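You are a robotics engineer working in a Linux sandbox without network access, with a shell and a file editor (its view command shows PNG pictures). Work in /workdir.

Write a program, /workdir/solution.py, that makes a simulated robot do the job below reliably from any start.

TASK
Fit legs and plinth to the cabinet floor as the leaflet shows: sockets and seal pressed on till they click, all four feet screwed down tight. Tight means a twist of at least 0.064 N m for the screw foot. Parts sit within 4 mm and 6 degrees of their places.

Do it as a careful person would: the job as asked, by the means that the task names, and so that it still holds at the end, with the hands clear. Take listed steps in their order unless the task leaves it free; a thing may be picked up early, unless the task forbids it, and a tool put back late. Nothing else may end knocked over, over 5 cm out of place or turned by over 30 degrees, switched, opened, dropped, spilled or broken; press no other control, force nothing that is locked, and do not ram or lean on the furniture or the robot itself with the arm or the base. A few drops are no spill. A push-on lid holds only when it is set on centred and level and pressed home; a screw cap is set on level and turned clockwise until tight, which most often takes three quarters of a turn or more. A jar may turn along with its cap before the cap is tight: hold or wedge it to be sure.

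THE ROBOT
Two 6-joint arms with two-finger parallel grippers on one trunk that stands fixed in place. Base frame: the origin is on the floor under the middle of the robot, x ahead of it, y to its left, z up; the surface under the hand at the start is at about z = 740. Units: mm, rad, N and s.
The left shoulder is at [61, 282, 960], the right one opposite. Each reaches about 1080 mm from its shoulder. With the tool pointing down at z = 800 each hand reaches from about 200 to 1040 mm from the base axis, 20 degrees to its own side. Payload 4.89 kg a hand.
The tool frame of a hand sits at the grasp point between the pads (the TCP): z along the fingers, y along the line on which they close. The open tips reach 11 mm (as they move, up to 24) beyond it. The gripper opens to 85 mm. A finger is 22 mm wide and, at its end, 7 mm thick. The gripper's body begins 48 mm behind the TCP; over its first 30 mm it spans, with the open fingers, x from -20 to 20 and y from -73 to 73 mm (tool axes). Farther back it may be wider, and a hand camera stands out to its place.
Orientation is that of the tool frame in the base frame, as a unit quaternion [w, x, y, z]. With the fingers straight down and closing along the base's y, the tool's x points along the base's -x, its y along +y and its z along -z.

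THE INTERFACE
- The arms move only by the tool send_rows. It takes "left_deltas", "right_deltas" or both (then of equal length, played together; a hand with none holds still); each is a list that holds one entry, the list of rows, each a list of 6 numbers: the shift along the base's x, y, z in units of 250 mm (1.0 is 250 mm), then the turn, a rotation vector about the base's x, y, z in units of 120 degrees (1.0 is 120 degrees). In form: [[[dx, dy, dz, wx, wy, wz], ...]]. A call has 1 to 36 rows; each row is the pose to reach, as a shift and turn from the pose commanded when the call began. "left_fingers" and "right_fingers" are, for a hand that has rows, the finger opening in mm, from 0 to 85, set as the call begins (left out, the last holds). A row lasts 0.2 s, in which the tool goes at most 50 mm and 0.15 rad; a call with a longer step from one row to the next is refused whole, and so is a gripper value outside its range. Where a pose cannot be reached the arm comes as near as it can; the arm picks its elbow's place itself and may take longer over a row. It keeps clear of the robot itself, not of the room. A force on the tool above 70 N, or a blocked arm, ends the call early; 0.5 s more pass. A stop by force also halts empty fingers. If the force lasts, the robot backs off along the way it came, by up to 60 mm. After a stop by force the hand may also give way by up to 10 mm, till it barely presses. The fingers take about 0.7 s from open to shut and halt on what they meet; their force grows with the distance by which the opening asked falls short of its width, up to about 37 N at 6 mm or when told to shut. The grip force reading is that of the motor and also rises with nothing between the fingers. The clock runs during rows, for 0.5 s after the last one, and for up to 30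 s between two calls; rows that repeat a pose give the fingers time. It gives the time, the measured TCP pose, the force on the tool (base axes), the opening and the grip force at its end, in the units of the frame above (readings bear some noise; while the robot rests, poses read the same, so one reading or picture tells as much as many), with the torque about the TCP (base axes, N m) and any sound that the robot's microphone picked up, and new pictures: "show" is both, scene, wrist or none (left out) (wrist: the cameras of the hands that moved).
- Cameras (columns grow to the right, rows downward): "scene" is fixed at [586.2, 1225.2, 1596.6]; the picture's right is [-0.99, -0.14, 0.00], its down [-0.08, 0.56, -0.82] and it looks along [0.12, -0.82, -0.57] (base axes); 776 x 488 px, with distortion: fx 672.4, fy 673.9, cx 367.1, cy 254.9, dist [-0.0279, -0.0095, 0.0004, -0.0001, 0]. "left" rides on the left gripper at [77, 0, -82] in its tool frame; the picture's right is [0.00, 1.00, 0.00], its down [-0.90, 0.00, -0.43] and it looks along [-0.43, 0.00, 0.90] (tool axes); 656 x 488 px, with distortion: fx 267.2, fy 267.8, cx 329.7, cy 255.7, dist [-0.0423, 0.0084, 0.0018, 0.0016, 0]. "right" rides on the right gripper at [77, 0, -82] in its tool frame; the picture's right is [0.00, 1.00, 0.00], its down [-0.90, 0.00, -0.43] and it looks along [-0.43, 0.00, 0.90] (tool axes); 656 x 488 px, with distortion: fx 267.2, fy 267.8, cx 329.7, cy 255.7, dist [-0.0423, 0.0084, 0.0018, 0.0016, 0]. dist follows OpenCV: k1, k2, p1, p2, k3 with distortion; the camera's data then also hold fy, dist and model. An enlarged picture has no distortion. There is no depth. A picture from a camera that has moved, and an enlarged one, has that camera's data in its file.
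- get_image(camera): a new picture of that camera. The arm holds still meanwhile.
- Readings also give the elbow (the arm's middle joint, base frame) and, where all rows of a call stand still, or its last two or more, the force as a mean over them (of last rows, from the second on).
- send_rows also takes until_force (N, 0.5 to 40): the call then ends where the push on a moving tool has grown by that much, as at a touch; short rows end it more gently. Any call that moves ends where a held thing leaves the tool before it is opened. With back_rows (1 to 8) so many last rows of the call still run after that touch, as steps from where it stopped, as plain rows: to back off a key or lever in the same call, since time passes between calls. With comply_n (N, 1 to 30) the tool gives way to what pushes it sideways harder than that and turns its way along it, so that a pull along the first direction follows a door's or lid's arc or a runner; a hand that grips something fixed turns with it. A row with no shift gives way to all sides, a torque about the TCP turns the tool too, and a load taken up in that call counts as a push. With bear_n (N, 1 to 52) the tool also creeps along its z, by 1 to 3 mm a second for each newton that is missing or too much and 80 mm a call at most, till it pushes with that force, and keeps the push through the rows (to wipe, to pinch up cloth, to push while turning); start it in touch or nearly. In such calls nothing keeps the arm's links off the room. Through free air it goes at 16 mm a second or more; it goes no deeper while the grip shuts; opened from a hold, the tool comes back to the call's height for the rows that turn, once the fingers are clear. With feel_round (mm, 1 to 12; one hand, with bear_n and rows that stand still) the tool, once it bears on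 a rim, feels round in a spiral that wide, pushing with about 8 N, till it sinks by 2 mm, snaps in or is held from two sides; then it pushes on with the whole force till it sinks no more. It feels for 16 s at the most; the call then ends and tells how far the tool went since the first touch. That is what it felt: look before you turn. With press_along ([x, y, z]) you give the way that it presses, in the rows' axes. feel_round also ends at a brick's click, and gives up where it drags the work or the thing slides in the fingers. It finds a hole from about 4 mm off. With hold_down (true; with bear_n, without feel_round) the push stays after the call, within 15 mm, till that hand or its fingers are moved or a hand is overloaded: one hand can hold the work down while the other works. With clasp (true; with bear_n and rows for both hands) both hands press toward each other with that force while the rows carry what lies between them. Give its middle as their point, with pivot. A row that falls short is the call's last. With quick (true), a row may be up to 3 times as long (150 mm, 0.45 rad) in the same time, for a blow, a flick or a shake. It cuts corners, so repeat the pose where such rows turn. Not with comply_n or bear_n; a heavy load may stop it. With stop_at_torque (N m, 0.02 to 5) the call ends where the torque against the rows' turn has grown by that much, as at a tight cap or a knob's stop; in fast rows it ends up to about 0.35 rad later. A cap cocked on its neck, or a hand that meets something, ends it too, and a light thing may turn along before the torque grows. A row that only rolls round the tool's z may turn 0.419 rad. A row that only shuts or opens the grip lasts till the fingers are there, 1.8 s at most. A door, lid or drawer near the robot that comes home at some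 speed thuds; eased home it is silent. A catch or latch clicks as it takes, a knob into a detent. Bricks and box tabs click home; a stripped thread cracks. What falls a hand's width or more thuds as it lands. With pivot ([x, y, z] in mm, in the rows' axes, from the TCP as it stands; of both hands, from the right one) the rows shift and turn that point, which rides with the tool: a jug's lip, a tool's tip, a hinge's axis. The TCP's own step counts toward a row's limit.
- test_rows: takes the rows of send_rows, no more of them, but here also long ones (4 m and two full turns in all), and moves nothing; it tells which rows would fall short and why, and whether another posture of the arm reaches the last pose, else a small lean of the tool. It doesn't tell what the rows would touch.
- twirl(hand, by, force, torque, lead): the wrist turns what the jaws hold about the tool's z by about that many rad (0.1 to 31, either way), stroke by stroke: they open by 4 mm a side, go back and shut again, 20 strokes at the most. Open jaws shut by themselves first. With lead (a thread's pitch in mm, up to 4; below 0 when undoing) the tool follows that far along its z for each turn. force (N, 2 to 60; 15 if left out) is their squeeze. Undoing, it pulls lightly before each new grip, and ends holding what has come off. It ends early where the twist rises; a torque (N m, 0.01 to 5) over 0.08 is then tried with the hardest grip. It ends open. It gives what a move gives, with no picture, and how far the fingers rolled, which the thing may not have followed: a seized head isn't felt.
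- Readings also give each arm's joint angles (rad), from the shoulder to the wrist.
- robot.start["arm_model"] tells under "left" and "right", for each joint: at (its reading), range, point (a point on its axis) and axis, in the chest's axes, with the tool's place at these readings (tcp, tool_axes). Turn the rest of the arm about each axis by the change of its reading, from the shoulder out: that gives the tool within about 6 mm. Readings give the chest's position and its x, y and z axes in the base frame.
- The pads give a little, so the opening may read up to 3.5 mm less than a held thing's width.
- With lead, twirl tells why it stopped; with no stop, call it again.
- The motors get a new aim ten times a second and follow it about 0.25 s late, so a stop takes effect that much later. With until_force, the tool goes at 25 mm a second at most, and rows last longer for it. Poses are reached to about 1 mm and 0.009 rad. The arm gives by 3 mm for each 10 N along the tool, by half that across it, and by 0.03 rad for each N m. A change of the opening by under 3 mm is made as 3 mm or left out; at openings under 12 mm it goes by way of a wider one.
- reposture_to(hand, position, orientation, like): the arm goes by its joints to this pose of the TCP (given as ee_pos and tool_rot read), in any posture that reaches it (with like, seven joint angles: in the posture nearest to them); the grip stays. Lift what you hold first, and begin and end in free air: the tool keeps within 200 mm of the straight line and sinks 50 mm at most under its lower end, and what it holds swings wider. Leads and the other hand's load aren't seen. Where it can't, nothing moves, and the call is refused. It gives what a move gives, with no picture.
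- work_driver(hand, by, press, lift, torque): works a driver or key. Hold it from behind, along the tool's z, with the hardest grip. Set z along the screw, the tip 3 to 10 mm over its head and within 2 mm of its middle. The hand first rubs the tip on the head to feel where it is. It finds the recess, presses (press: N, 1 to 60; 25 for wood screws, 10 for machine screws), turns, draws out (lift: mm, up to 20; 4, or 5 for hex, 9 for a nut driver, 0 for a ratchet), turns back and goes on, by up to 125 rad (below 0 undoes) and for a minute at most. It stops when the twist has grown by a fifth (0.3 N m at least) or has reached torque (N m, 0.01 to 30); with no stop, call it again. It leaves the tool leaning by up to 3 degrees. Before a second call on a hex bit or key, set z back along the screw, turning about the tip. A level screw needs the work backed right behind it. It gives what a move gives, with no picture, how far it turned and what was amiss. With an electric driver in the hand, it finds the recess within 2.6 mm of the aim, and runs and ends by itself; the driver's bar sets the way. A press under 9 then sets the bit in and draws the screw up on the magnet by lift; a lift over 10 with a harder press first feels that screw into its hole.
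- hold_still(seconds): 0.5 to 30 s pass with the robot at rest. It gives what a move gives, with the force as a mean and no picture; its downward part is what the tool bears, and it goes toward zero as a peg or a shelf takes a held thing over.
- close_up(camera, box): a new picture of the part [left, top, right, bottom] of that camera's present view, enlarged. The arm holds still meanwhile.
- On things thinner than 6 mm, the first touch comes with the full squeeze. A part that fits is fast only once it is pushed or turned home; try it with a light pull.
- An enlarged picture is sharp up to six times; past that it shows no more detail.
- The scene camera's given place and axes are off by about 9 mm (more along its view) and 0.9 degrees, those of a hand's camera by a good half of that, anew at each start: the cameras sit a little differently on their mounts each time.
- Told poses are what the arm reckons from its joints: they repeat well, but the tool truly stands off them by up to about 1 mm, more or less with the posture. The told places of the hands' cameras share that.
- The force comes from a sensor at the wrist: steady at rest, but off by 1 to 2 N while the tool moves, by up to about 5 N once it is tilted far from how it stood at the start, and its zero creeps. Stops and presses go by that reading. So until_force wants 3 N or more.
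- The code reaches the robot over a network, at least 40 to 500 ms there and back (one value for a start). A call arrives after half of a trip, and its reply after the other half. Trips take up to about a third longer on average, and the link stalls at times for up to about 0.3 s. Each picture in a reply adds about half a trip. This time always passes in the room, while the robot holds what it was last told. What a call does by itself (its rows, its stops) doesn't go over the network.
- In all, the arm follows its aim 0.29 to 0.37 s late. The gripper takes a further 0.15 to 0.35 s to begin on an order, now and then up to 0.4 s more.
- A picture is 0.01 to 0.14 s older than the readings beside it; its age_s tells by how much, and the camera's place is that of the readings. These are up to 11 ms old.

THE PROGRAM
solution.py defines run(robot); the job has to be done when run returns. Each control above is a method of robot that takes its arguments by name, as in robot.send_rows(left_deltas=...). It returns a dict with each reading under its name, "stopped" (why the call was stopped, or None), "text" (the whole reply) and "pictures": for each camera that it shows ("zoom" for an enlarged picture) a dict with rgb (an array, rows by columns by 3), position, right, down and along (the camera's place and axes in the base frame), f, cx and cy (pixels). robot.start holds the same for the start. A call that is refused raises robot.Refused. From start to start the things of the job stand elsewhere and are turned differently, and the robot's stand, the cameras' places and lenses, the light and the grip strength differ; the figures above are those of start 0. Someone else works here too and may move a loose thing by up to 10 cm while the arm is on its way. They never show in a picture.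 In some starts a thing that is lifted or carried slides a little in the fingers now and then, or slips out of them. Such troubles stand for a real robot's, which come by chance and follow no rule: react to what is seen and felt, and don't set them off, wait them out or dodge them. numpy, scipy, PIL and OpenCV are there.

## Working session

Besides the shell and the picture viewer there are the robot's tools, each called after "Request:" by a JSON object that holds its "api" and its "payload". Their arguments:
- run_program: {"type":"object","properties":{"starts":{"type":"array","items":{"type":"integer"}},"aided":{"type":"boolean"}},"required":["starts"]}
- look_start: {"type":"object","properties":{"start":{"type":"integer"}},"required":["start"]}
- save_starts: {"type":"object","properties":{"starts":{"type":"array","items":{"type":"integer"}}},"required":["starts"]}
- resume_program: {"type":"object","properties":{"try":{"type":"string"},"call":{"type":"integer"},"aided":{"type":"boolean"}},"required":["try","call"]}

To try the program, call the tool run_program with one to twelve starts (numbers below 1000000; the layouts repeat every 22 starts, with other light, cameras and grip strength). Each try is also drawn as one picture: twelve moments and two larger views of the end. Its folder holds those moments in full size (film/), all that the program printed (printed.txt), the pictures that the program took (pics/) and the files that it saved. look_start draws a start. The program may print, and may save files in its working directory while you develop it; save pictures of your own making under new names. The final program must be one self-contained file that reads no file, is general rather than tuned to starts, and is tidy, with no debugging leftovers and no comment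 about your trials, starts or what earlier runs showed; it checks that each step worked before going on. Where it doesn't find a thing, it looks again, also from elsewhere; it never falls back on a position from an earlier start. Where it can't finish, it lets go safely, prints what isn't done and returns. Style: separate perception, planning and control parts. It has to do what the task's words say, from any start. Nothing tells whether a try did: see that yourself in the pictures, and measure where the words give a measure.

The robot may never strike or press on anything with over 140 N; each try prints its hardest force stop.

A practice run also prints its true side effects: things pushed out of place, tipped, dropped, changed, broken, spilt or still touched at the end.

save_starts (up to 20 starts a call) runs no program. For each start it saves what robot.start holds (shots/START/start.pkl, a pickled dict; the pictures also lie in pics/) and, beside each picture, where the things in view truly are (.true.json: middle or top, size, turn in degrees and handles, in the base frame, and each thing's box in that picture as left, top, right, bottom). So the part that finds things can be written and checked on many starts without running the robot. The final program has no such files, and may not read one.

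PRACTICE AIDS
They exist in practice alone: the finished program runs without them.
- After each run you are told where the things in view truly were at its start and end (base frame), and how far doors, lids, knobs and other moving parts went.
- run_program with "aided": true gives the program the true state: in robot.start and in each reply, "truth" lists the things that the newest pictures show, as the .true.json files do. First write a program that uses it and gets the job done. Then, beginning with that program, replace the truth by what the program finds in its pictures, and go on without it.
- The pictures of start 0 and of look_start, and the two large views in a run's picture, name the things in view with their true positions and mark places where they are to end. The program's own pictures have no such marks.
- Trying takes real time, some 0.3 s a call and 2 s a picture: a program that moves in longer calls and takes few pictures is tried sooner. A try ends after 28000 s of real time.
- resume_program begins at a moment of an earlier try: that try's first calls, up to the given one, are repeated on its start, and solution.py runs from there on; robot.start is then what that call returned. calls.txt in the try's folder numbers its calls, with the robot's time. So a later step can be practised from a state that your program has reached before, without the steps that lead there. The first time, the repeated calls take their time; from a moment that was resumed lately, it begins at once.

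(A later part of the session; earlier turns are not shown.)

```bash
cd /workdir && sed -n 1,420p src/b_perception.py
```

```text
# ======================================================================================
# Perception
# ======================================================================================

def camera_pose(picture):
    pose = shift(*picture["position"])
    axes = np.array([picture["right"], picture["down"], picture["along"]]).T
    pose[:3, :3] = Rotation.from_matrix(axes).as_matrix()
    return pose


class View:
    """A picture freed of distortion, with its camera's place and what blocks its sight."""

    def __init__(self, picture, correction=np.eye(4), blockers=Solids()):
        self.f, self.centre = picture["f"], np.array([picture["cx"], picture["cy"]])
        self.rgb = np.ascontiguousarray(picture["rgb"])
        self.size = np.array(self.rgb.shape[1::-1])
        self.told, self.blockers = camera_pose(picture), blockers
        self.pose = self.told @ correction
        if "dist" in picture:
            (cx, cy), f = self.centre, self.f
            given, wanted = (np.array([[f, 0, cx], [0, fy, cy], [0, 0, 1.0]])
                             for fy in (picture.get("fy", f), f))
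            maps = cv2.initUndistortRectifyMap(given, np.array(picture["dist"], float), None,
                                               wanted, tuple(self.size), cv2.CV_32FC1)
            self.rgb = cv2.remap(self.rgb, *maps, cv2.INTER_CUBIC, borderMode=cv2.BORDER_REPLICATE)

    @property
    def eye(self):
        return self.pose[:3, 3]

    def correct(self, correction):
        self.pose = self.told @ correction
        self.__dict__.pop("blind", None)

    def project(self, points):
        """Pixel places and depths of points."""
        local = (points - self.eye) @ self.pose[:3, :3]
        depth = local[..., 2]
        return local[..., :2] * (self.f / np.maximum(depth, 2.0))[..., None] + self.centre, depth

    def on_plane(self, pixels, plane):
        """Where the rays through pixels meet the xy plane of a pose, in that pose's frame."""
        camera = inv(plane) @ self.pose
        rays = np.c_[(pixels - self.centre) / self.f, np.ones(len(pixels))] @ camera[:3, :3].T
        return camera[:3, 3] - rays * (camera[2, 3] / rays[:, 2:])

    def frames(self, pixels, depth, margin=0.0):
        return ((pixels > margin) & (pixels < self.size - 1 - margin)).all(-1) & (depth > 20)

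    def silhouette(self, solids):
        mask = np.zeros(self.rgb.shape[:2], np.uint8)
        for corners in solids.corners():
            pixels, depth = self.project(corners)
            if depth.min() > 0:
                outline = cv2.convexHull(np.rint(pixels.clip(-9e3, 9e3) * 8).astype(np.int32))
                cv2.fillConvexPoly(mask, outline, 1, shift=3)
        return mask > 0

    def blind(self):
        return self.silhouette(self.blockers.grown(1.5))

    def slopes(self):
        """The structure tensor of the picture, with colour counting more than brightness."""
        root = np.sqrt(self.rgb.astype(np.float32) + 4)
        mixed = cv2.GaussianBlur(2 * root - 1.2 * root.mean(2, keepdims=True), (0, 0), 0.7)
        dx, dy = (cv2.Scharr(mixed, -1, *order, scale=1 / 32) for order in ((1, 0), (0, 1)))
        return np.dstack([(dx * dx - dy * dy).mean(2), 2 * (dx * dy).mean(2)])

    def edges_across(self, pixels, normals, reach):
        """Offsets (px) and strengths (0 to 1) of the best edges along each normal."""
        offsets = np.arange(-reach - 1, reach + 2)
        places = (pixels[:, None] + offsets[:, None] * normals[:, None]).astype(np.float32)
        tensor = cv2.remap(self.slopes, places, None, cv2.INTER_LINEAR)
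        nx, ny = normals.T[..., None]
        slope = np.sqrt(np.maximum(tensor[..., 0] * (nx * nx - ny * ny)
                                   + tensor[..., 1] * 2 * nx * ny, 0))
        before, here, after = slope[:, :-2], slope[:, 1:-1], slope[:, 2:]
        peaks = np.where((here > before) & (here >= after), here, 0)
        fine = offsets[1:-1] + (before - after) / np.minimum(2 * (before + after - 2 * here), -1e-6)
        best = np.argsort(-peaks / (1 + np.abs(offsets[1:-1]) / reach), axis=1)[:, :4]
        fine, peaks = (np.take_along_axis(values, best, 1) for values in (fine, peaks))
        return np.where(peaks > 0, fine, 0), peaks ** 2 / (peaks ** 2 + 0.2 ** 2)

    def read(self, image, points):
        """The values of a per-pixel image at points, and which of the points are in sight."""
        matrix = inv(self.pose)[:3].astype(np.float32)
        x, y, z = matrix[:, :3] @ points.T.astype(np.float32) + matrix[:, 3:]
        scale = np.float32(self.f) / np.maximum(z, 2)
        (cx, cy), (width, height) = (self.centre + 0.5).tolist(), self.size.tolist()
        column, row = (x * scale + cx).astype(np.int32), (y * scale + cy).astype(np.int32)
        sight = (column > 0) & (column < width) & (row > 0) & (row < height) & (z > 20)
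        index = np.where(sight, row * width + column, 0)
        return image.reshape(-1, *image.shape[2:])[index], sight & ~self.blind.ravel()[index]


def dark_spots(view):
    """Centres of the small dark spots on bright ground in a picture."""
    grey = cv2.cvtColor(view.rgb, cv2.COLOR_RGB2GRAY).astype(np.float32) + 1
    ground = cv2.morphologyEx(grey, cv2.MORPH_CLOSE,
                              cv2.getStructuringElement(cv2.MORPH_ELLIPSE, (25, 25)))
    shade = grey / ground
    _, _, stats, _ = cv2.connectedComponentsWithStats((shade < 0.7).astype(np.uint8))
    bright, spots = 0.7 * np.percentile(grey, 98), []
    for x, y, width, height, area in stats[1:]:
        patch = np.s_[y - 2:y + height + 2, x - 2:x + width + 2]
        if (5 < area < 400 and area > 0.5 * width * height and min(x, y) >= 2
                and np.percentile(grey[patch], 80) > bright and not view.blind[patch].any()):
            row, column = ndimage.center_of_mass(np.clip((0.92 - shade[patch]) / 0.4, 0, 1))
            spots.append((x - 2 + column, y - 2 + row))
    return np.reshape(spots, (-1, 2))


def match_holes(view, floor):
    """The floor's holes that a picture shows: their places on the floor and in the picture."""
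    spots = dark_spots(view)
    places = view.on_plane(spots, floor)
    near = (np.abs(places[:, :2]) < (150, 190)).all(1)
    spots, places = spots[near], places[near]
    best = np.empty((0, 3)), np.empty((0, 2))
    for angle, place, hole in itertools.product((0, -7, 7, -14, 14), places, HOLES):
        if norm(place - hole) < 60:
            holes = apply(turn("z", angle), HOLES - hole) + place
            gaps = norm(places[None] - holes[:, None], axis=2)
            found = gaps.min(1) < 13
            if found.sum() > max(len(best[0]), 4):
                best = HOLES[found], spots[gaps.argmin(1)[found]]
    return best


def calibrate(views, floor):
    """How a hand's camera truly sits and where the floor lies, from pictures of its holes."""
    matches = [(view, *match_holes(view, floor)) for view in views]
    matches = [match for match in matches if len(match[1])]
    if len(matches) < 3:
        return None

    def unpack(x):
        return (shift(*x[:3]) @ spin(x[3:6] / 1e3),
                floor @ shift(*x[6:9]) @ spin([0, 0, x[9] / 1e3]))

    def errors(x):
        correction, pose = unpack(x)
        found = [x[:6] / (50, 50, 50, 100, 100, 100)]
        for view, holes, spots in matches:
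            view.pose = view.told @ correction
            found.append((view.project(apply(pose, holes))[0] - spots).ravel())
        return np.concatenate(found)

    rough = optimize.least_squares(errors, np.zeros(10), loss="soft_l1")
    fine = optimize.least_squares(errors, rough.x, loss="cauchy", f_scale=0.4)
    return unpack(fine.x) if np.median(np.abs(errors(fine.x))) < 0.5 else None


@dataclass
class Fit:
    """A pose found in pictures; quality is the share of the expected edges that show there."""
    pose: np.ndarray
    quality: float
    samples: int

    @property
    def merit(self):
        """Grows with each edge sample that shows, and falls with each that does not."""
        return (self.quality - 0.25) * self.samples


def edge_evidence(shape, pose, view, others, reach):
    """For each edge sample in sight: its pixel shift per twist, and the edges found near it."""
    outline = shape.outline(apply(inv(pose), view.eye[None])[0])
    points, ways = apply(pose, outline[:, :3]), outline[:, 3:] @ pose[:3, :3].T
    pixels, depth = view.project(points)
    keep = view.frames(pixels, depth, 4)
    if keep.any():
        hiders = shape.solids.grown(-0.7).moved(pose) + view.blockers + others
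        keep[keep] = ~hiders.hide(points[keep], view.eye)
    across = np.cross(points - view.eye, ways)
    keep &= norm(across, axis=1) > 0.25 * norm(points - view.eye, axis=1)
    if not keep.any():
        return None
    points, pixels, depth, across = points[keep], pixels[keep], depth[keep], across[keep]
    normals = (across @ view.pose[:3, :3])[:, :2]
    length = norm(normals, axis=1, keepdims=True)
    gain = across / length * (view.f / depth[:, None])
    jacobian = np.c_[gain, np.cross(points - apply(pose, shape.middle[None]), gain)]
    span = max(3, int(reach * view.f / depth.mean() + 1))
    return jacobian, *view.edges_across(pixels, normals / length, span)


def fit_edges(shape, guess, views, others=Solids(), reaches=(5, 3, 1.5), slack=(10, 0.3)):
    """Draw a shape's edges onto those of the pictures.

    The reaches (mm) are how far each round searches. The slack is how far the guess may be off,
    in mm and rad, as one pair or for each of the six freedoms in the base axes.
    """
    stiffness = np.diag(1 / np.repeat(slack, 6 // len(slack)) ** 2)
    pose, moved = guess, np.zeros(6)
    for reach in reaches:
        found = [edge_evidence(shape, pose, view, others, reach) for view in views]
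        found = [evidence for evidence in found if evidence]
        if not found:
            return Fit(guess, 0.0, 0)
        jacobian, offsets, strengths = map(np.concatenate, zip(*found))
        scale = norm(jacobian[:, :3], axis=1, keepdims=True)
        twist = np.zeros(6)
        for share in (0.6, 0.5, 0.4, 0.3, 0.25, 0.2, 0.2, 0.2):
            spread = np.maximum(share * reach * scale, 0.6)
            errors = offsets - (jacobian @ twist)[:, None]
            belief = strengths * np.exp(-0.5 * (errors / spread) ** 2)
            weights = belief / (belief.sum(1, keepdims=True) + 0.25) / spread ** 2 / 8
            twist = np.linalg.solve((jacobian.T * weights.sum(1)) @ jacobian + stiffness,
                                    jacobian.T @ (weights * offsets).sum(1) - stiffness @ moved)
        moved += twist
        pose = nudge(pose, twist, apply(pose, shape.middle[None])[0])
    errors = (offsets - (jacobian @ twist)[:, None]) / np.maximum(0.6 * scale, 0.8)
    return Fit(pose, (strengths * np.exp(-0.5 * errors ** 2)).max(1).mean(), len(offsets))


def floor_guesses(view, height):
    """Poses of the floor that put its holes on the dark spots of a picture, best first."""
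    places, guesses = view.on_plane(dark_spots(view), shift(z=height)), []
    spans = norm(places[:, None] - places, axis=2)
    for first, second in itertools.permutations(HOLES, 2):
        way = second - first
        for i, j in np.argwhere(np.triu(np.abs(spans / norm(way) - 1) < 0.06)):
            seen = places[j] - places[i]
            yaw = np.arctan2(np.cross(way, seen)[2], way @ seen)
            pose = shift(*places[i]) @ spin(yaw * UP) @ shift(*-first)
            misses = norm(apply(pose, HOLES)[:, None] - places, axis=2).min(1)
            guesses.append((np.minimum(misses, 12).mean(), shift(z=height) @ pose))
    distinct = []
    for _, pose in sorted(guesses, key=lambda guess: guess[0]):
        if len(distinct) < 24 and all(norm(pose - other) > 15 for other in distinct):
            distinct.append(pose)
    return distinct


def find_floor(views, height):
    """The rough pose of the cabinet floor, from its holes, its outline and its stripe."""
    fits = [fit_edges(FLOOR, guess, [view], reaches=(10, 6, 4, 2), slack=(20, 0.05))
            for view in views for guess in floor_guesses(view, height)]
    fit = max(fits, key=lambda fit: fit.merit, default=None)
    log("floor", [f"{f.merit:3.0f}:{f.quality:.2f}/{heading(f.pose):.0f}" for f in fits])  # DEV
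    if fit and fit.quality > 0.72 and fit.samples > 50:
        return shift(*fit.pose[:2, 3], height) @ turn("z", heading(fit.pose))
    return None


def ramp(values, low, high):
    return np.clip((values - low) / (high - low), 0, 1)


def tray_colour(view, floor):
    """The logarithm of the wooden tray's colour in a picture, or None if too little shows."""
    places = grid(np.arange(-160, 161, 10), np.r_[-440:-170:10, 180:441:10], [TRAY_Z])
    colours, sight = view.read(view.rgb, apply(floor, places))
    colours = np.log(colours[sight] + 6.0)
    if len(colours) < 40:
        return None
    warmth = colours[:, 0] - colours[:, 2]
    return np.median(colours[warmth >= np.percentile(warmth, 25)], axis=0)


def add_tones(view, tray):
    """Give a view maps of how surely each pixel shows wood, red, blue or white.

    Colours are taken relative to the tray's, which cancels the camera's cast and exposure.
    """
    colour = np.log(cv2.GaussianBlur(view.rgb.astype(np.float32), (0, 0), 0.7) + 6) - tray
    r, g, b = np.moveaxis(colour.astype(np.float32), 2, 0)
    red = ramp(r - 2 * g + b, 0.2, 0.45)
    wood = ramp(r - b, -0.37, -0.25) * (1 - red) * ramp(g, -1.3, -0.9)
    view.tones = {"red": red, "wood": wood, "blue": ramp(r - b, -0.52, -0.64),
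                  "white": ramp(g, 0.5, 0.75) * (1 - wood), "pale": ramp(g, 0.1, 0.5) * (1 - wood)}


def find_leaflet(views, floor):
    """The pose of the leaflet, which leans on its stand beyond the floor's stripe."""
    slope = turn("y", -60)
    rim = square_edge(0, 297, -210, 210, 0, 45)
    inner, outer = (apply(slope, rim[:, :3] + by * np.cross(rim[:, 3:], UP)) for by in (-9, 9))
    best = floor @ shift(250, 0, BENCH_Z + 5)
    for moves in (grid(np.arange(-110, 111, 12), np.arange(-380, 381, 12), np.arange(-28, 29, 4)),
                  grid(np.arange(-12, 13, 3), np.arange(-12, 13, 3), np.arange(-4, 5, 1))):
        turns = {angle: turn("z", angle) for angle in set(moves[:, 2])}
        poses = np.array([turns[angle] for angle in moves[:, 2]])
        poses[:, :2, 3] = moves[:, :2]
        poses = best @ poses
        total, count = np.zeros((2, len(poses)))
        for view in views:
            (a, sight_a), (b, sight_b) = (
                view.read(view.tones["pale"], apply(poses, ring).reshape(-1, 3))
                for ring in (inner, outer))
            total += ((a - b) * sight_a * sight_b).reshape(len(poses), -1).sum(1)
            count += (sight_a & sight_b).reshape(len(poses), -1).sum(1)
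        best = poses[np.argmax(total / (count + 100))]
    fit = fit_edges(LEAFLET, best, views, reaches=(8, 4, 2), slack=(20, 20, 1, 0.01, 0.01, 0.1))
    return fit.pose if fit.quality > 0.3 else None


def emptiness(view, tone, floor, known):
    """Per pixel: how surely no thing of this tone lies along its ray, and how much that tells."""
    tones = view.tones
    panel = view.silhouette(FLOOR.solids.moved(floor))
    bare = np.maximum(tones["wood"], tones["white"] * panel)
    empty = {"grey": bare, "red": 1 - tones["red"], "white": 1 - tones["white"],
             "blue": np.maximum(bare, 0.6 * (1 - tones["blue"]))}[tone]
    coarse = grid(*(np.arange(0, size, 4) + 1.5 for size in view.size))
    ground = view.on_plane(coarse, floor @ shift(z=BENCH_Z))
    ahead = view.project(apply(floor @ shift(z=BENCH_Z), ground))[1] > 0
    bench = ahead & (BENCH.distance(ground + UP * BENCH_Z) < 0.1)
    bench = cv2.resize(bench.reshape(-1, len(range(0, view.size[1], 4))).T.astype(np.uint8),
                       tuple(view.size), interpolation=cv2.INTER_NEAREST)
    telling = (bench > 0) & ~view.silhouette(known) | (tone in ("red", "blue"))
    return np.dstack([empty, np.maximum(empty, telling)])


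class Hull:
    """The room that things of one tone may fill, carved out of a block by many pictures."""

    STEP = 4.0

    def __init__(self, tone, views, floor, region, known):
        low, high = region
        self.frame, self.tone, self.views, self.known = floor @ shift(*low), tone, views, known
        axes = [np.arange(0, size, self.STEP, np.float32) for size in np.subtract(high, low)]
        points = apply(self.frame.astype(np.float32), grid(*axes))
        fill, cells = np.zeros(len(points), np.float32), np.arange(len(points))
        votes = np.zeros((len(points), 2), np.float32)
        for number, view in enumerate(views):
            vote, sight = view.read(emptiness(view, tone, floor, known), points)
            away = points - view.eye.astype(np.float32)
            votes += vote * (sight * ramp(np.einsum("ij,ij->i", away, away), 64e4, 16e4))[:, None]
            if number % 2:
                left = np.flatnonzero(votes[:, 0] < 1.2 + 0.45 * votes[:, 1])
                points, cells, votes = points[left], cells[left], votes[left]
        share = ramp((votes[:, 0] + 0.8) / (votes[:, 1] + 1.4), 0.5, 0.22)
        solids = known + (BENCH + TRAY).moved(floor)
        for part in np.array_split(np.flatnonzero(share), len(share) // 50000 + 1):
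            fill[cells[part]] = share[part] * (solids.distance(points[part]) > 1.5)
        self.fill = fill.reshape([len(axis) for axis in axes])

    def clear(self, solids):
        cells = np.argwhere(self.fill > 0)
        for part in np.array_split(cells, len(cells) // 50000 + 1):
            taken = solids.distance(apply(self.frame, part * self.STEP)) < 3
            self.fill[tuple(part[taken].T)] = 0

    def proposals(self, shape, places, each):
        """For each of the most likely places, poses in which a shape fills the hull well."""
        if shape.radius > 100:
            return self.long_proposals(shape)
        turns, inside, shell = template(shape)
        margin = int(shape.radius / self.STEP) + 6
        fill = np.pad(np.uint8(self.fill * 255), margin)
        strides, flat = np.array(fill.strides, np.int32), fill.ravel()
        inside, shell = (np.rint(p / self.STEP).astype(np.int32) @ strides for p in (inside, shell))

        def scores(cell, which=slice(None)):
            index = np.int32((cell + margin) @ strides)
            return flat[index + inside[which]].mean(1) - 0.7 * flat[index + shell[which]].mean(1)

        thick = ndimage.uniform_filter(self.fill, 5 if shape.tone == "grey" else 7)[::2, ::2, ::2]
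        cells = 2 * np.argwhere(thick > (0.5 if shape.tone == "grey" else 0.07))
        rough = np.array([scores(cell, slice(None, None, 1 + len(turns) // 300)).max()
                          for cell in cells])
        found = []
        while len(cells) and len(found) < places and rough.max() > 30:
            around = cells[rough.argmax()] + grid(*[(-1, 0, 1)] * 3)
            fine = np.array([scores(cell) for cell in around])
            poses = []
            for k in np.argsort(-fine.max(0) - 20 * turns[:, 2, 2] ** 9)[:25 * each]:
                pose = self.frame @ shift(*around[fine[:, k].argmax()] * self.STEP) @ turns[k]
                if len(poses) < each and all(shape.differs(pose, old)[1] > 28 for old in poses):
                    poses.append(pose)
            found.append(poses)
            far = norm(cells - around[13], axis=1) * self.STEP > 24
            cells, rough = cells[far], rough[far]
        return found

    def long_proposals(self, shape):
        """Poses that lay a long shape along each large lump of the hull, and over its colour."""
        labels, count = ndimage.label(self.fill > 0.5, np.ones((3, 3, 3)))
        sizes = np.bincount(labels.ravel())[1:]
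        poses = []
        for label in 1 + np.argsort(-sizes)[:3]:
            points = apply(self.frame, np.argwhere(labels == label) * self.STEP)
            if len(points) < 150:
                break
            _, axes = np.linalg.eigh(np.cov(points.T))
            frame = np.eye(4)
            level = np.cross(UP, axes[:, 2]) / norm(np.cross(UP, axes[:, 2]))
            frame[:3, :3] = np.array([axes[:, 2], level, np.cross(axes[:, 2], level)]).T
            local = points @ frame[:3, :3]
            frame[:3, 3] = frame[:3, :3] @ np.percentile(local, (2, 98), axis=0).mean(0)
            laid = [frame @ shift(y=aside) @ turn("x", roll) @ shift(z=-shape.middle[2])
                    for aside in (0, -13, 13) for roll in (0, 90)]
            views = best_views(self.views, frame[:3, 3])
            poses.append(laid + [fit_colour(shape, guess, views, self.known) for guess in laid[:2]])
        return poses


def fit_colour(shape, guess, views, known):
    """Move a shape until its main body covers as much of its colour as it can, and little else."""
    corners, gains = next(shape.solids.corners()), []
    for view in views:
        colour = view.tones[shape.tone]
        gain = colour - (1 - colour) * ~(view.blind | view.silhouette(known))
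        gains.append(cv2.resize(gain, None, fx=0.5, fy=0.5, interpolation=cv2.INTER_AREA))

    def cover(pose):
        total = 0.0
        for view, gain in zip(views, gains):
            pixels = view.project(apply(pose, corners))[0].clip(-2e3, 2e3)
            outline = cv2.convexHull(np.rint(pixels * 4 - 2).astype(np.int32))
```

```bash
cd /workdir && sed -n 420,630p src/b_perception.py
```

```text
            outline = cv2.convexHull(np.rint(pixels * 4 - 2).astype(np.int32))
            mask = cv2.fillConvexPoly(np.zeros(gain.shape, np.uint8), outline, 1, shift=3)
            total += cv2.mean(gain, mask)[0] * cv2.countNonZero(mask)
        return total

    best = cover(guess), guess
    moves = np.r_[np.eye(6), -np.eye(6)] * (1, 1, 1, 1 / 60, 1 / 150, 1 / 150)
    for step in np.repeat((16, 8, 4, 2), 5):
        for move in step * moves:
            pose = best[1] @ nudge(np.eye(4), move, corners.mean(0))
            best = max(best, (cover(pose), pose), key=lambda pair: pair[0])
    return best[1]


@functools.lru_cache(maxsize=None)
def template(shape):
    """Turns of a shape about its centre, with points inside it and just around it for each."""
    step = 12 if shape is TUBE else 18
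    rolls = [0] if shape.round else np.arange(0, 360 / shape.folds, step)
    turns = np.array([
        turn("z", bearing) @ turn("y", tilt) @ turn("z", roll - bearing)
        for tilt in np.linspace(0, 180, 2 * round(90 / step) + 1)
        for bearing in np.linspace(0, 360, max(1, round(360 * np.sin(np.radians(tilt)) / step)),
                                   endpoint=False)
        for roll in rolls])
    points = shape.middle + np.random.default_rng(0).uniform(-1, 1, (20000, 3)) * shape.radius
    depth = np.maximum(shape.solids.distance(points), -shape.bore.distance(points))
    turns = turns @ shift(*-points[depth < 0].mean(0))
    ways = np.array([(turn("z", 137.5 * i) @ turn("y", rise))[:3, 0]
                     for i, rise in enumerate(np.linspace(-35, 25, 70))])
    corners = apply(turns, np.concatenate(list(shape.solids.corners())))
    rim = np.take_along_axis(corners, (corners @ ways.T).argmax(1)[..., None], 1)
    return turns, apply(turns, points[(depth < -1) & (depth > -7)][:70]), rim + 4 * ways


def best_views(views, point, count=8):
    """The views that show a point largest."""
    seeing = [view for view in views if view.read(view.blind, point[None])[1][0]]
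    return sorted(seeing, key=lambda view: norm(view.eye - point) / view.f)[:count]


def levelled(shape, pose):
    """The pose turned about its middle, till the axis that is most nearly upright is quite so."""
    axis = pose[:3, np.abs(pose[2, :3]).argmax()]
    righting = Rotation.align_vectors(UP, axis * np.sign(axis[2]))[0].as_rotvec()
    return nudge(pose, np.r_[0, 0, 0, righting], shape.centre(pose))


def best_fit(shape, guesses, views, others):
    """The best fit from rough guesses, and from the turned poses that it is easily taken for."""
    middle, rounds = shape.centre(guesses[0]), (11, 7, 4, 2.5, 1.5)
    views, others = best_views(views, middle), others.near(middle, shape.radius + 60)
    best = max((fit_edges(shape, guess, views, others, rounds) for guess in guesses),
               key=lambda fit: fit.merit)
    if best.quality < 0.24:
        return best
    rivals = [best] + [fit_edges(shape, best.pose @ twist, views, others, (6, 3, 1.5))
                       for twist in shape.lookalikes]
    rivals += [fit_edges(shape, levelled(shape, fit.pose), views, others, rounds[1:],
                         (10, 10, 10, 0.005, 0.005, 0.3))
               for fit in sorted(rivals, key=lambda fit: -fit.merit)[:4]]
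    return max(rivals, key=lambda fit: fit.quality * fit.samples ** 0.25)


def find_things(wanted, views, floor, region, known):
    """Find things in a region of the floor's frame; wanted is a list of their shapes.

    Clear cases are taken first, and what is left is searched for with more and more care.
    """
    wanted, found = list(wanted), []
    fixed = (BENCH + TRAY + FIXTURES + FLOOR.solids).grown(-1).moved(floor)
    panel = box(-142, 142, -162, 162, -18, 12).moved(floor)
    for tone in ("blue", "white", "red", "grey"):
        hull = None
        for each, least in ((1, 0.5), (4, 0.45), (12, 0.36)):
            shapes = [shape for shape in dict.fromkeys(wanted) if shape.tone == tone]
            if not shapes:
                break
            hull = hull or Hull(tone, views, floor, region,
                                known + panel if tone == "white" else known)
            fits = [(shape, best_fit(shape, guesses, views, known + fixed)) for shape in shapes
                    for guesses in hull.proposals(shape, wanted.count(shape) + 2 + each // 2, each)]
            for shape, fit in sorted(fits, key=lambda pair: -pair[1].merit):
                skin = apply(fit.pose, shape.skin)
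                clash = (known.distance(skin) < 0) | (fixed.distance(skin) < -3)
                rests = (known + fixed).distance(skin).min() < 6
                if shape in wanted and fit.quality > least and clash.mean() < 0.06 and rests:
                    wanted.remove(shape)
                    found.append(Thing(shape, fit.pose))
                    log('  found', shape.name, shape.centre(fit.pose).round(1), f'lean {lean(fit.pose):.0f} q {fit.quality:.2f}')  # DEV
                    known += shape.solids.moved(fit.pose)
                    hull.clear(shape.solids.moved(fit.pose))
    return found


@dataclass(eq=False)
class Thing:
    """A part of the kit; seat is the number of the seat that it has been fitted to."""
    shape: Shape
    pose: np.ndarray
    seat: int = None
    snapped: bool = False

    @property
    def centre(self):
        return self.shape.centre(self.pose)

    @property
    def skin(self):
        return apply(self.pose, self.shape.skin)

    @property
    def solids(self):
        return self.shape.solids.moved(self.pose)


class Scene:
    """Where things are believed to be."""

    REGION = (-215, -600, -30), (330, 600, 130)

    def __init__(self, floor):
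        self.floor = Thing(FLOOR, floor)
        self.leaflet = None
        self.things = []
        self.missed = []  # places where a thing has been looked for in vain

    def loose(self, shape=None):
        return [thing for thing in self.things
                if thing.seat is None and shape in (None, thing.shape)]

    def fitted(self):
        return [thing for thing in self.things if thing.seat is not None]

    def missing(self):
        """The shapes of the parts whose place is not known."""
        return [shape for shape, seats in SEATS.items()
                for _ in seats[sum(thing.shape is shape for thing in self.things):]]

    def seat(self, shape, number):
        return self.floor.pose @ SEATS[shape][number]

    def rise_over_seat(self, thing, number):
        """How high a thing is over a seat; infinite if it is not in line with it."""
        seat = self.seat(thing.shape, number)
        offset = thing.centre - thing.shape.centre(seat)
        in_line = norm(offset[:2]) < 6 and thing.shape.differs(thing.pose, seat)[1] < 6
        return offset[2] if in_line and offset[2] > -5 else np.inf

    def marks(self, shape, number):
        """The hosts of a part, each with those of its edge points that lie where the part enters."""
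        zone = JOINTS[shape].zone.moved(self.seat(shape, number))
        edges = [(host, apply(host.pose, host.shape.edges[:, :3]))
                 for host in [self.floor] + self.fitted()]
        found = [(host, points[zone.distance(points) < 0]) for host, points in edges]
        return [(host, points) for host, points in found if len(points)]

    def furniture(self):
        """What stands fixed, or the room in which the leaflet may stand while it is not found."""
        fixed = (BENCH + TRAY + FIXTURES).moved(self.floor.pose)
        if self.leaflet:
            return fixed + self.leaflet.solids
        return fixed + box(200, 495, -600, 600, -90, 240).moved(self.floor.pose)

    def obstacles(self, but=None):
        return self.furniture() + joined(thing.solids for thing in [self.floor] + self.things
                                         if thing is not but)

    def headroom(self):
        """The room in which a thing may stand unseen, and which an empty hand keeps out of."""
        return box(-400, 700, -800, 800, -400, 112).moved(self.floor.pose)

    def refit(self, thing, views, slack, guesses=(), reaches=((3, 1.5, 1), (7, 4, 2, 1.5, 1))):
        """Fit a thing anew, near to where it is believed to be or to other guesses."""
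        others = self.obstacles(thing).near(thing.centre, thing.shape.radius + 150).grown(-1)
        fits = [fit_edges(thing.shape, guess, views, others, rounds, slack)
                for guess in (thing.pose, *guesses) for rounds in reaches]
        return max(fits, key=lambda fit: fit.quality * fit.samples ** 0.15 + 0.05 * (fit is fits[0]))

    def gone(self, views):
        """The loose things that near views should show in their places, but do not."""
        gone = []
        for thing in self.loose():
            near = [view for view in best_views(views, thing.centre)
                    if norm(view.eye - thing.centre) < 440]
            fit = self.refit(thing, near, (1.5, 0.03), reaches=[(3, 1.5)])
            doubted = any(norm(thing.centre - place) < 4 for place in self.missed)
            if fit.samples > 60 and fit.quality < 0.45: log("   watch", thing.shape.name, thing.centre.round(), f"{fit.quality:.2f}/{fit.samples}")  # DEV
            if fit.samples > 60 and fit.quality < 0.25 and not doubted:
                gone.append(thing)
        return gone

    def forget(self, thing):
        self.things.remove(thing)
        self.missed.append(thing.centre)

    def discover(self, views):
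        """Bring the scene up to date with pictures taken from many sides."""
        floor = self.floor.pose
        trays = [tray_colour(view, floor) for view in views]
        views = [view for view, tray in zip(views, trays) if tray is not None]
        for view, tray in zip(views, (tray for tray in trays if tray is not None)):
            add_tones(view, tray)
        if not self.leaflet:
            pose = find_leaflet(views, floor)
            self.leaflet = None if pose is None else Thing(LEAFLET, pose)
        for thing in self.gone(views):
            self.forget(thing)
        known = joined(thing.solids for thing in [self.leaflet, *self.things] if thing)
        self.things += find_things(self.missing(), views, floor, self.REGION, known)
```

```bash
cd /workdir && cat src/c_planning.py
```

```text
# ======================================================================================
# Planning
# ======================================================================================

class Load:
    """What moves with a hand: the hand itself and maybe a thing that it holds."""

    def __init__(self, gap, shape=None, grasp=None):
        self.points = hand_skin(round(gap))
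        if shape:
            self.points = np.r_[self.points, apply(inv(grasp), shape.skin)]
        self.middle = (self.points.min(0) + self.points.max(0)) / 2
        self.radius = norm(self.points - self.middle, axis=1).max()

    def gaps(self, pose, obstacles):
        """How far it stays from each obstacle; from those far off, at least that far."""
        gaps = obstacles.distances(apply(pose, self.middle[None]))[:, 0] - self.radius
        near = gaps < 25
        gaps[near] = obstacles.only(near).distances(apply(pose, self.points)).min(1)
        return gaps

    def clearance(self, pose, obstacles):
        return self.gaps(pose, obstacles).min()


def arm_gaps(kinematics, joints, obstacles):
    centres, radii = kinematics.balls(joints)
    return (obstacles.distances(centres) - radii).min(1)


def vantage(mount, target, bearing, slant, distance):
    """The tool pose from which its camera sees a target above the fingers.

    The camera looks toward the bearing, slanted from straight down by that many degrees.
    """
    tool = turn("z", bearing) @ turn("y", 17 - slant) @ FINGERS_DOWN
    sight = (turn("z", bearing) @ turn("y", -slant))[:3, :3] @ -UP
    tool[:3, 3] = target - distance * sight - tool[:3, :3] @ mount[:3, 3]
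    return tool


def joint_line(kinematics, a, b):
    """Joint angles along a straight move of the joints, a quarter of a fast row apart."""
    shares = np.linspace(0, 1, 13)
    poses = [kinematics.chain(a + share * (b - a))[0] for share in shares]
    steps = [max(norm(q[:3, 3] - p[:3, 3]) / 10.5, norm(turn_between(p, q)) / 0.034, 1e-6)
             for p, q in zip(poses, poses[1:])]
    done = np.r_[0, np.cumsum(steps)]
    return a + np.outer(np.interp(spaced(0, done[-1], 1), done, shares), b - a)


def raised(kinematics, pose, height):
    """The pose lifted to a height, and drawn in as far as the arm's reach needs."""
    inward = (kinematics.base - pose[:3, 3]) * (1, 1, 0)
    for back in range(0, 200, 10):
        lifted = shift(*(back * inward / norm(inward) + (height - pose[2, 3]) * UP)) @ pose
        if kinematics.solve(lifted)[1] > 2:
            return lifted
    return None


def plan_path(kinematics, start, goal, load, obstacles, berth=0.5):
    """Tool poses, one to a row, from the present joint angles to a goal, each with its clearance.

    The path is as low as the obstacles allow, and its rows are shorter where it is tight. It
    dwells at its corners, as the arm lags behind and would cut them.
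    """
    def gaps(joints):
        pose = kinematics.chain(joints)[0]
        return pose, np.minimum(load.gaps(pose, obstacles),
                                arm_gaps(kinematics, joints, obstacles) + 14)

    end, room = kinematics.solve(goal)
    if room < 0 or gaps(end)[1].min() < berth:
        return None
    ends = gaps(start), gaps(end)

    def leg(a, b, margin):
        steps, rows, i = joint_line(kinematics, a, b), [], 0
        while True:
            pose, free = gaps(steps[i])
            needs = [gap - 2 + margin / 100 * norm(pose[:3, 3] - at[:3, 3]) for at, gap in ends]
            if (free < np.minimum(margin, np.minimum(*needs))).any():
                return None
            rows.append((pose, free.min()))
            if i == len(steps) - 1:
                return rows + rows[-1:] * (len(steps) > 2)
            i = min(i + int(np.clip(free.min() / 5, 1, 4)), len(steps) - 1)

    first = ends[0][0]
    top = max(first[2, 3], goal[2, 3])
    routes = [[]] + [[raised(kinematics, pose, top + rise) for pose in (first, goal)]
                     for rise in (0, 30, 60, 100, 150, 210, 280)]
    routes = [[start, *(kinematics.solve(via)[0] for via in vias), end]
              for vias in routes if all(via is not None for via in vias)]
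    for margin, corners in itertools.product((16, 8, 2), routes):
        legs = list(itertools.takewhile(
            bool, (leg(a, b, margin) for a, b in zip(corners, corners[1:]))))
        if len(legs) == len(corners) - 1:
            return sum(legs, [])[1:-1] + [(goal, ends[1][1].min())]
    return None


def above(kinematics, tool, load, room):
    """A pose over the given one in which a load is clear of the room's top."""
    height = apply(room.frames[0], room.halves * UP)[0, 2] + 18
    rise = max(height - apply(tool, load.points)[:, 2].min(), 0)
    lifted = raised(kinematics, tool, tool[2, 3] + rise)
    return tool if lifted is None else lifted


APPROACH = 55.0  # how far a hand comes in along its fingers, and goes away
LIFT = 45.0      # how far a thing is lifted straight up
REGRASP = 5.0    # the cost of setting a thing down and taking it anew

# Where the fingers may pinch: the point, the directions about z in which they may close, the
# width there, how far the tips may go beyond the point (best first), and a cost.
ALL_ROUND = range(0, 360, 15)
GRIP_SITES = {
    SOCKET: [((0, 0, 18), ALL_ROUND, 44, (11, 6), 0.0), ((0, 0, 22), ALL_ROUND, 44, (6,), 0.5),
             ((0, 0, 2.5), (0, 180), 50, (12, 6), 2.0), ((0, 0, 2.5), (90, 270), 66, (12, 6), 2.0)],
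    TUBE: [((0, 0, 64), ALL_ROUND, 32, (18, 12, 7), 0.0), ((0, 0, 84), ALL_ROUND, 32, (12,), 1.5),
           ((0, 0, 36), ALL_ROUND, 32, (10,), 1.5), ((0, 0, 25), ALL_ROUND, 32, (7,), 3.5),
           ((0, 0, 7), range(0, 360, 90), 22, (7,), 3.5)],
    CLIP: [((0, 0, 7), ALL_ROUND, 42, (5.3, 2.4), 0.0)],
    FOOT: [((0, 0, 29), ALL_ROUND, 54, (14, 7), 0.0), ((0, 0, 12), ALL_ROUND, 40, (9,), 1.0)],
    BOARD: [((x, 0, 95), (0, 180), 16, (18,), (x / 30) ** 2) for x in range(-80, 81, 20)],
    SEAL: [((x, 0, 7), (0, 180), 23, (9, 5.3, 2.4), (x / 30) ** 2) for x in range(-80, 81, 20)],
}
TILTS = [0, 180] + [side * tilt for side in (-1, 1)
                    for tilt in (*range(10, 61, 10), *range(75, 180, 15))]


@dataclass
class Grasps:
    """The ways to hold a shape: tool poses in its frame, the widths gripped and their costs."""
    poses: np.ndarray
    widths: np.ndarray
    costs: np.ndarray


@functools.lru_cache(maxsize=None)
def grasps_of(shape):
    found = []
    for point, directions, width, depths, cost in GRIP_SITES[shape]:
        skin = np.r_[hand_skin(width + 3), hand_skin(width + 18)]
        for tilt, (rank, depth) in itertools.product(TILTS, enumerate(depths)):
            # A shallow grip of a slanted hand takes the thing near the pads' leading corners.
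            aside = 6 * np.sign(round(np.sin(np.radians(2 * tilt)), 2)) * (depth < 6.5)
            slanted = (turn("y", tilt) @ FINGERS_DOWN
                       @ shift(aside, 0, depth - finger_reach(width)))
            for direction in directions:
                pose = shift(*point) @ turn("z", direction) @ slanted
                if (shape.solids.distance(apply(pose, skin)).min() > 1
                        and hand_solids(width + 3).distance(apply(inv(pose), shape.skin)).min() > 1):
                    found.append((pose, width, cost + 0.5 * rank))
    return Grasps(*map(np.array, zip(*found)))


class Station:
    """A pose of a thing, with what it costs each arm to hold it there by each of its grasps."""

    def __init__(self, arms, shape, pose, obstacles, rise=LIFT, extra=0.0, seat=None, grasps=None):
        self.arms, self.pose, self.rise, self.seat = arms, pose, rise, seat
        self.obstacles, self.near = obstacles, obstacles.near(shape.centre(pose), 330)
        self.grasps = grasps or grasps_of(shape)
        self.tools = pose @ self.grasps.poses
        self.costs = np.full((len(arms), len(self.tools)), np.inf)
        down = self.tools[:, 2, 2] < 0.1
        tools = self.tools[down]
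        stops = np.array([tools, shift(z=rise) @ tools, tools @ shift(z=-APPROACH)])
        for costs, arm in zip(self.costs, arms):
            joints, room = arm.kinematics.solve(stops)
            costs[down] = (np.where(room.min(0) > 1, 2 * ramp(room.min(0), 16, 1), np.inf)
                           + ((180 - lean(tools)) / 60) ** 2 + (joints[0, :, 5] / 3) ** 2)
        self.costs += extra
        self.crowding = functools.lru_cache(maxsize=None)(self.crowding)

    def crowding(self, grasp):
        """What it costs that the hand comes near other things, and how wide it may open."""
        tool, width = self.tools[grasp], self.grasps.widths[grasp]

        def gaps(poses, opening):
            least = np.full(len(self.near.halves), np.inf)
            for pose in poses:
                if least.min() > 1:
                    points = apply(pose, hand_skin(opening))
                    least = np.minimum(least, self.near.distances(points).min(1))
            return least

        shares = np.array([0, 0.3, 0.65, 1])
        shut = gaps((shift(z=rise) @ tool for rise in self.rise * shares), width)
        for opening, cost in ((width + 18, 0), (width + 8, 2)) if shut.min() > 1 else ():
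            wide = gaps((tool @ shift(z=-back) for back in APPROACH * shares), opening)
            if wide.min() > 1:
                return cost + ramp(np.minimum(shut, wide), 7, 1).sum(), opening
        self.costs[:, grasp] = np.inf
        return np.inf, None

    def surcharge(self, number, grasp):
        """The costs of an arm's grasp that take long to work out."""
        cost, _ = self.crowding(grasp)
        if cost < np.inf:
            kinematics = self.arms[number].kinematics
            joints, _ = kinematics.solve(self.tools[grasp])
            if arm_gaps(kinematics, joints, self.obstacles).min() < 4:
                cost = self.costs[number, grasp] = np.inf
        return cost


@dataclass
class Transfer:
    """One arm takes a thing by one grasp and brings it to a station."""
    thing: Thing
    arm: object
    grasp: np.ndarray
    width: float
    openings: tuple  # of the fingers, before they take the thing and as they let it go
    lift: float
    end: Station
    cost: float
    aim: np.ndarray = None  # where the thing is to be let go, if that was measured beforehand


def transfer_bounds(start, ends):
    return np.array([end.costs for end in ends]) + start.costs + start.grasps.costs


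def best_transfer(thing, start, ends, limit=np.inf):
    """The cheapest transfer from a station to any of the others, if one is under the limit."""
    bounds, best, patience = transfer_bounds(start, ends), None, 80
    for index in np.argsort(bounds, axis=None):
        which, number, grasp = np.unravel_index(index, bounds.shape)
        cost, patience = bounds[which, number, grasp], patience - (best is not None)
        if cost >= limit or not patience:
            break
        cost += start.surcharge(number, grasp)
        if cost < limit:
            cost += ends[which].surcharge(number, grasp)
        if cost < limit:
            limit = cost
            best = Transfer(thing, start.arms[number], start.grasps.poses[grasp],
                            start.grasps.widths[grasp],
                            (start.crowding(grasp)[1], ends[which].crowding(grasp)[1]),
                            start.rise, ends[which], cost)
    return best


def start_station(arms, scene, thing):
    """The station where a thing lies; it is lifted until it is free of what it sits in or on."""
    obstacles = scene.obstacles(thing)
    free = (rise for rise in (LIFT, 70, 95) if obstacles.distance(thing.skin + (rise - 10) * UP).min() > -2)
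    return Station(arms, thing.shape, thing.pose, obstacles, next(free, LIFT))


def seat_stations(arms, scene, shape, seat, obstacles):
    """The stations at which a part may be let go on a seat."""
    joint, grasps = JOINTS[shape], grasps_of(shape)
    extra = ((180 - lean(grasps.poses)) / joint.slant) ** 2
    if shape is TUBE:
        eye = (grasps.poses @ arms[0].mount)[:, :3, 3]
        extra += 8 * ramp(np.hypot(eye[:, 0], eye[:, 1]) / np.abs(eye[:, 2] - 24), 0.55, 0.3)
    return [Station(arms, shape, scene.seat(shape, seat) @ twin @ release, obstacles,
                    joint.entry - release[2, 3] + 15, extra + cost, seat)
            for twin in shape.twins() for release, cost in joint.releases]


def resting_turns(thing):
    """The ways in which a thing rests on a level surface."""
    up = thing.pose[2, :3]
    rolls = [turn("z", roll - np.degrees(np.arctan2(up[1], up[0]))) for roll in range(0, 360, 90)]
    others = {SOCKET: [turn("x", 97), turn("x", -97)],
              TUBE: [turn("y", -90) @ roll for roll in rolls],
              FOOT: [turn("y", -74) @ roll for roll in rolls]}
    return [np.eye(4)] + (others.get(thing.shape, []) if lean(thing.pose) > 45 else [])


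def resting_places(scene, thing, on_floor=True):
    """Poses in which a thing can be set down in the clear: left, right and on the floor."""
    shape, obstacles = thing.shape, scene.obstacles(thing)
    spots = grid(np.arange(-120, 121, 10.0), np.arange(-540, 541, 10.0), [0.0])
    side = np.abs(spots[:, 1])
    spots[:, 2] = np.select([side < 150, side < 445], [0, TRAY_Z], BENCH_Z)
    spots = spots[(np.abs(side - 150) > 50) & (np.abs(side - 445) > 50)]
    places = apply(scene.floor.pose, spots)
    merit = (sum(obstacles.distance(places + UP * height) for height in (40, 80, 120))
             - 0.05 * spots[:, 0] - 0.02 * np.abs(spots[:, 1]))
    corners = np.concatenate(list(shape.solids.corners()))
    for zone in [spots[:, 1] > 150, spots[:, 1] < -150] + [spots[:, 2] == 0] * on_floor:
        place = places[zone][merit[zone].argmax()]
        near = obstacles.near(place, shape.radius + 40)
        for rest, yaw in itertools.product(resting_turns(thing), range(0, 360, 30)):
            pose = turn("z", heading(scene.floor.pose) + yaw) @ rest @ shift(*-shape.middle)
            pose = shift(*place - UP * apply(pose, corners)[:, 2].min()) @ pose
            skin = apply(pose, shape.skin)
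            under = skin * (1, 1, 0) + UP * (place[2] - 1)
            if near.distance(skin + 10 * UP).min() > 9 and np.mean(near.distance(under) < 0) > 0.85:
                yield pose


def in_the_way(scene, shape, seat):
    """The loose things that lie on a seat or close beside it."""
    part = shape.solids.moved(scene.seat(shape, seat))
    return [thing for thing in scene.loose()
            if part.distance(thing.skin).min() < 20 and thing.centre[2] > scene.floor.pose[2, 3]]


def plan_clearing(arms, scene, thing):
    """A transfer that takes a thing out of the way."""
    obstacles = scene.obstacles(thing)
    rests = [Station(arms, thing.shape, pose, obstacles)
             for pose in resting_places(scene, thing, on_floor=False)]
    return rests and best_transfer(thing, start_station(arms, scene, thing), rests)


def plan_rest(scene, transfer):
    """A station at which a hand can set down what it holds, and its opening there."""
    thing, held = transfer.thing, Grasps(transfer.grasp[None], np.array([transfer.width]), np.zeros(1))
    obstacles = scene.obstacles(thing)
    rests = [Station([transfer.arm], thing.shape, pose, obstacles, grasps=held)
             for pose in resting_places(scene, thing)]
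    offers = [(rest.costs[0, 0] + rest.surcharge(0, 0), rest) for rest in rests
              if rest.costs[0, 0] < np.inf]
    cost, rest = min(offers, key=lambda offer: offer[0], default=(np.inf, None))
    return (rest, rest.crowding(0)[1]) if cost < np.inf else None


def plan_transfer(arms, scene, shape, seat):
    """The next transfer toward a seat, for whichever loose part gets there most easily.

    It ends on the seat, or at a resting place from where a better grasp can be had.
    """
    blocking = in_the_way(scene, shape, seat)
    for thing in blocking:
        if thing.shape is not shape or len(blocking) > 1:
            return plan_clearing(arms, scene, thing)
    things = blocking or scene.loose(shape)
    ends = seat_stations(arms, scene, shape, seat, scene.obstacles(*blocking))
    starts = [start_station(arms, scene, thing) for thing in things]
    best, limit = None, np.inf
    for thing, start in zip(things, starts):
        best = best_transfer(thing, start, ends, limit) or best
        limit = best.cost if best else limit
    for thing, start in zip(things, starts):
        if limit < REGRASP + 5:
            break
        obstacles = scene.obstacles(thing)
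        rests = [Station(arms, thing.shape, pose, obstacles) for pose in resting_places(scene, thing)]
        detours = [30 + lean(rest.pose) / 5 if lean(rest.pose) < lean(thing.pose) - 30 else np.inf
                   for rest in rests]
        bounds = [transfer_bounds(start, [rest]).min() + REGRASP
                  + min(transfer_bounds(rest, ends).min(), detour)
                  for rest, detour in zip(rests, detours)]
        for k in np.argsort(bounds)[:40]:
            first = bounds[k] < limit and best_transfer(thing, start, [rests[k]], limit - REGRASP)
            if first:
                second = best_transfer(thing, rests[k], ends, limit - REGRASP - first.cost)
                first.cost += REGRASP + (second.cost if second else detours[k])
                if first.cost < limit:
                    best, limit = first, first.cost
    return best


def plan_lookouts(arm, transfer, marks, obstacles):
    """Poses near the seat from which the camera sees the marks past what is held, best first."""
    shape, end = transfer.thing.shape, transfer.end
    hover = shift(z=end.rise) @ end.pose @ transfer.grasp
    hiders = (finger_solids(transfer.width + 4) + PALM
              + shape.solids.grown(3).moved(inv(transfer.grasp)))
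    fixed = obstacles.near(marks.mean(0), 250).grown(-1.5)
    offers = []
    for offset in grid(np.arange(-80, 81, 20), np.arange(-80, 81, 20), (0, 20, 45)):
        tool = shift(*offset) @ hover
        if arm.kinematics.solve(tool)[1] > 2:
            view = arm.sight(tool)
            seen = (view.frames(*view.project(marks), 20)
                    & ~(hiders.moved(tool) + fixed).hide(marks, view.eye))
            offers.append((seen.mean() - norm(offset) / 400, tool))
    least = min(arm.load.clearance(hover, obstacles) - 1, 9)
    for _, tool in sorted(offers, key=lambda offer: -offer[0]):
        down = (arm.load.clearance(shift(z=rise) @ tool, obstacles) for rise in range(20, 81, 12))
        over = (arm.load.clearance(blend(tool, hover, k / 4), obstacles) for k in range(4))
        if all(gap > 11 for gap in down) and all(gap > least for gap in over):
            yield tool


def plan_from_above(arms, point, pad, opening, obstacles):
    """The arm and the most upright tool pose that bring a point of the tool onto a given point.

    pad(slant) is that point in the tool's frame.
    """
    for slant in (*range(12), *range(15, 46, 5)):
        offers = []
        for arm in arms:
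            way = point - arm.kinematics.base
            tool = (shift(*point) @ spin([0, 0, np.arctan2(way[1], way[0])]) @ turn("y", -slant)
                    @ FINGERS_DOWN @ shift(*-np.array(pad(slant))))
            room = arm.kinematics.solve(np.array([tool, shift(z=20) @ tool]))[1].min()
            if room > 1.5 and Load(opening).clearance(tool, obstacles) > 1:
                offers.append((room, arm, tool))
        if offers:
            return max(offers, key=lambda offer: offer[0])[1:]
    return None


def follow_marks(pose, marks, moved):
    """The pose shifted and turned on the level, as the marks have moved."""
    marks, moved = np.concatenate(marks), np.concatenate(moved)
    a, b = marks - marks.mean(0), moved - moved.mean(0)
    yaw = np.arctan2(np.cross(a, b)[:, 2].sum(), (a * b)[:, :2].sum())
    return nudge(pose, np.r_[(moved - marks).mean(0)[:2], 0, 0, 0, yaw], marks.mean(0))
```

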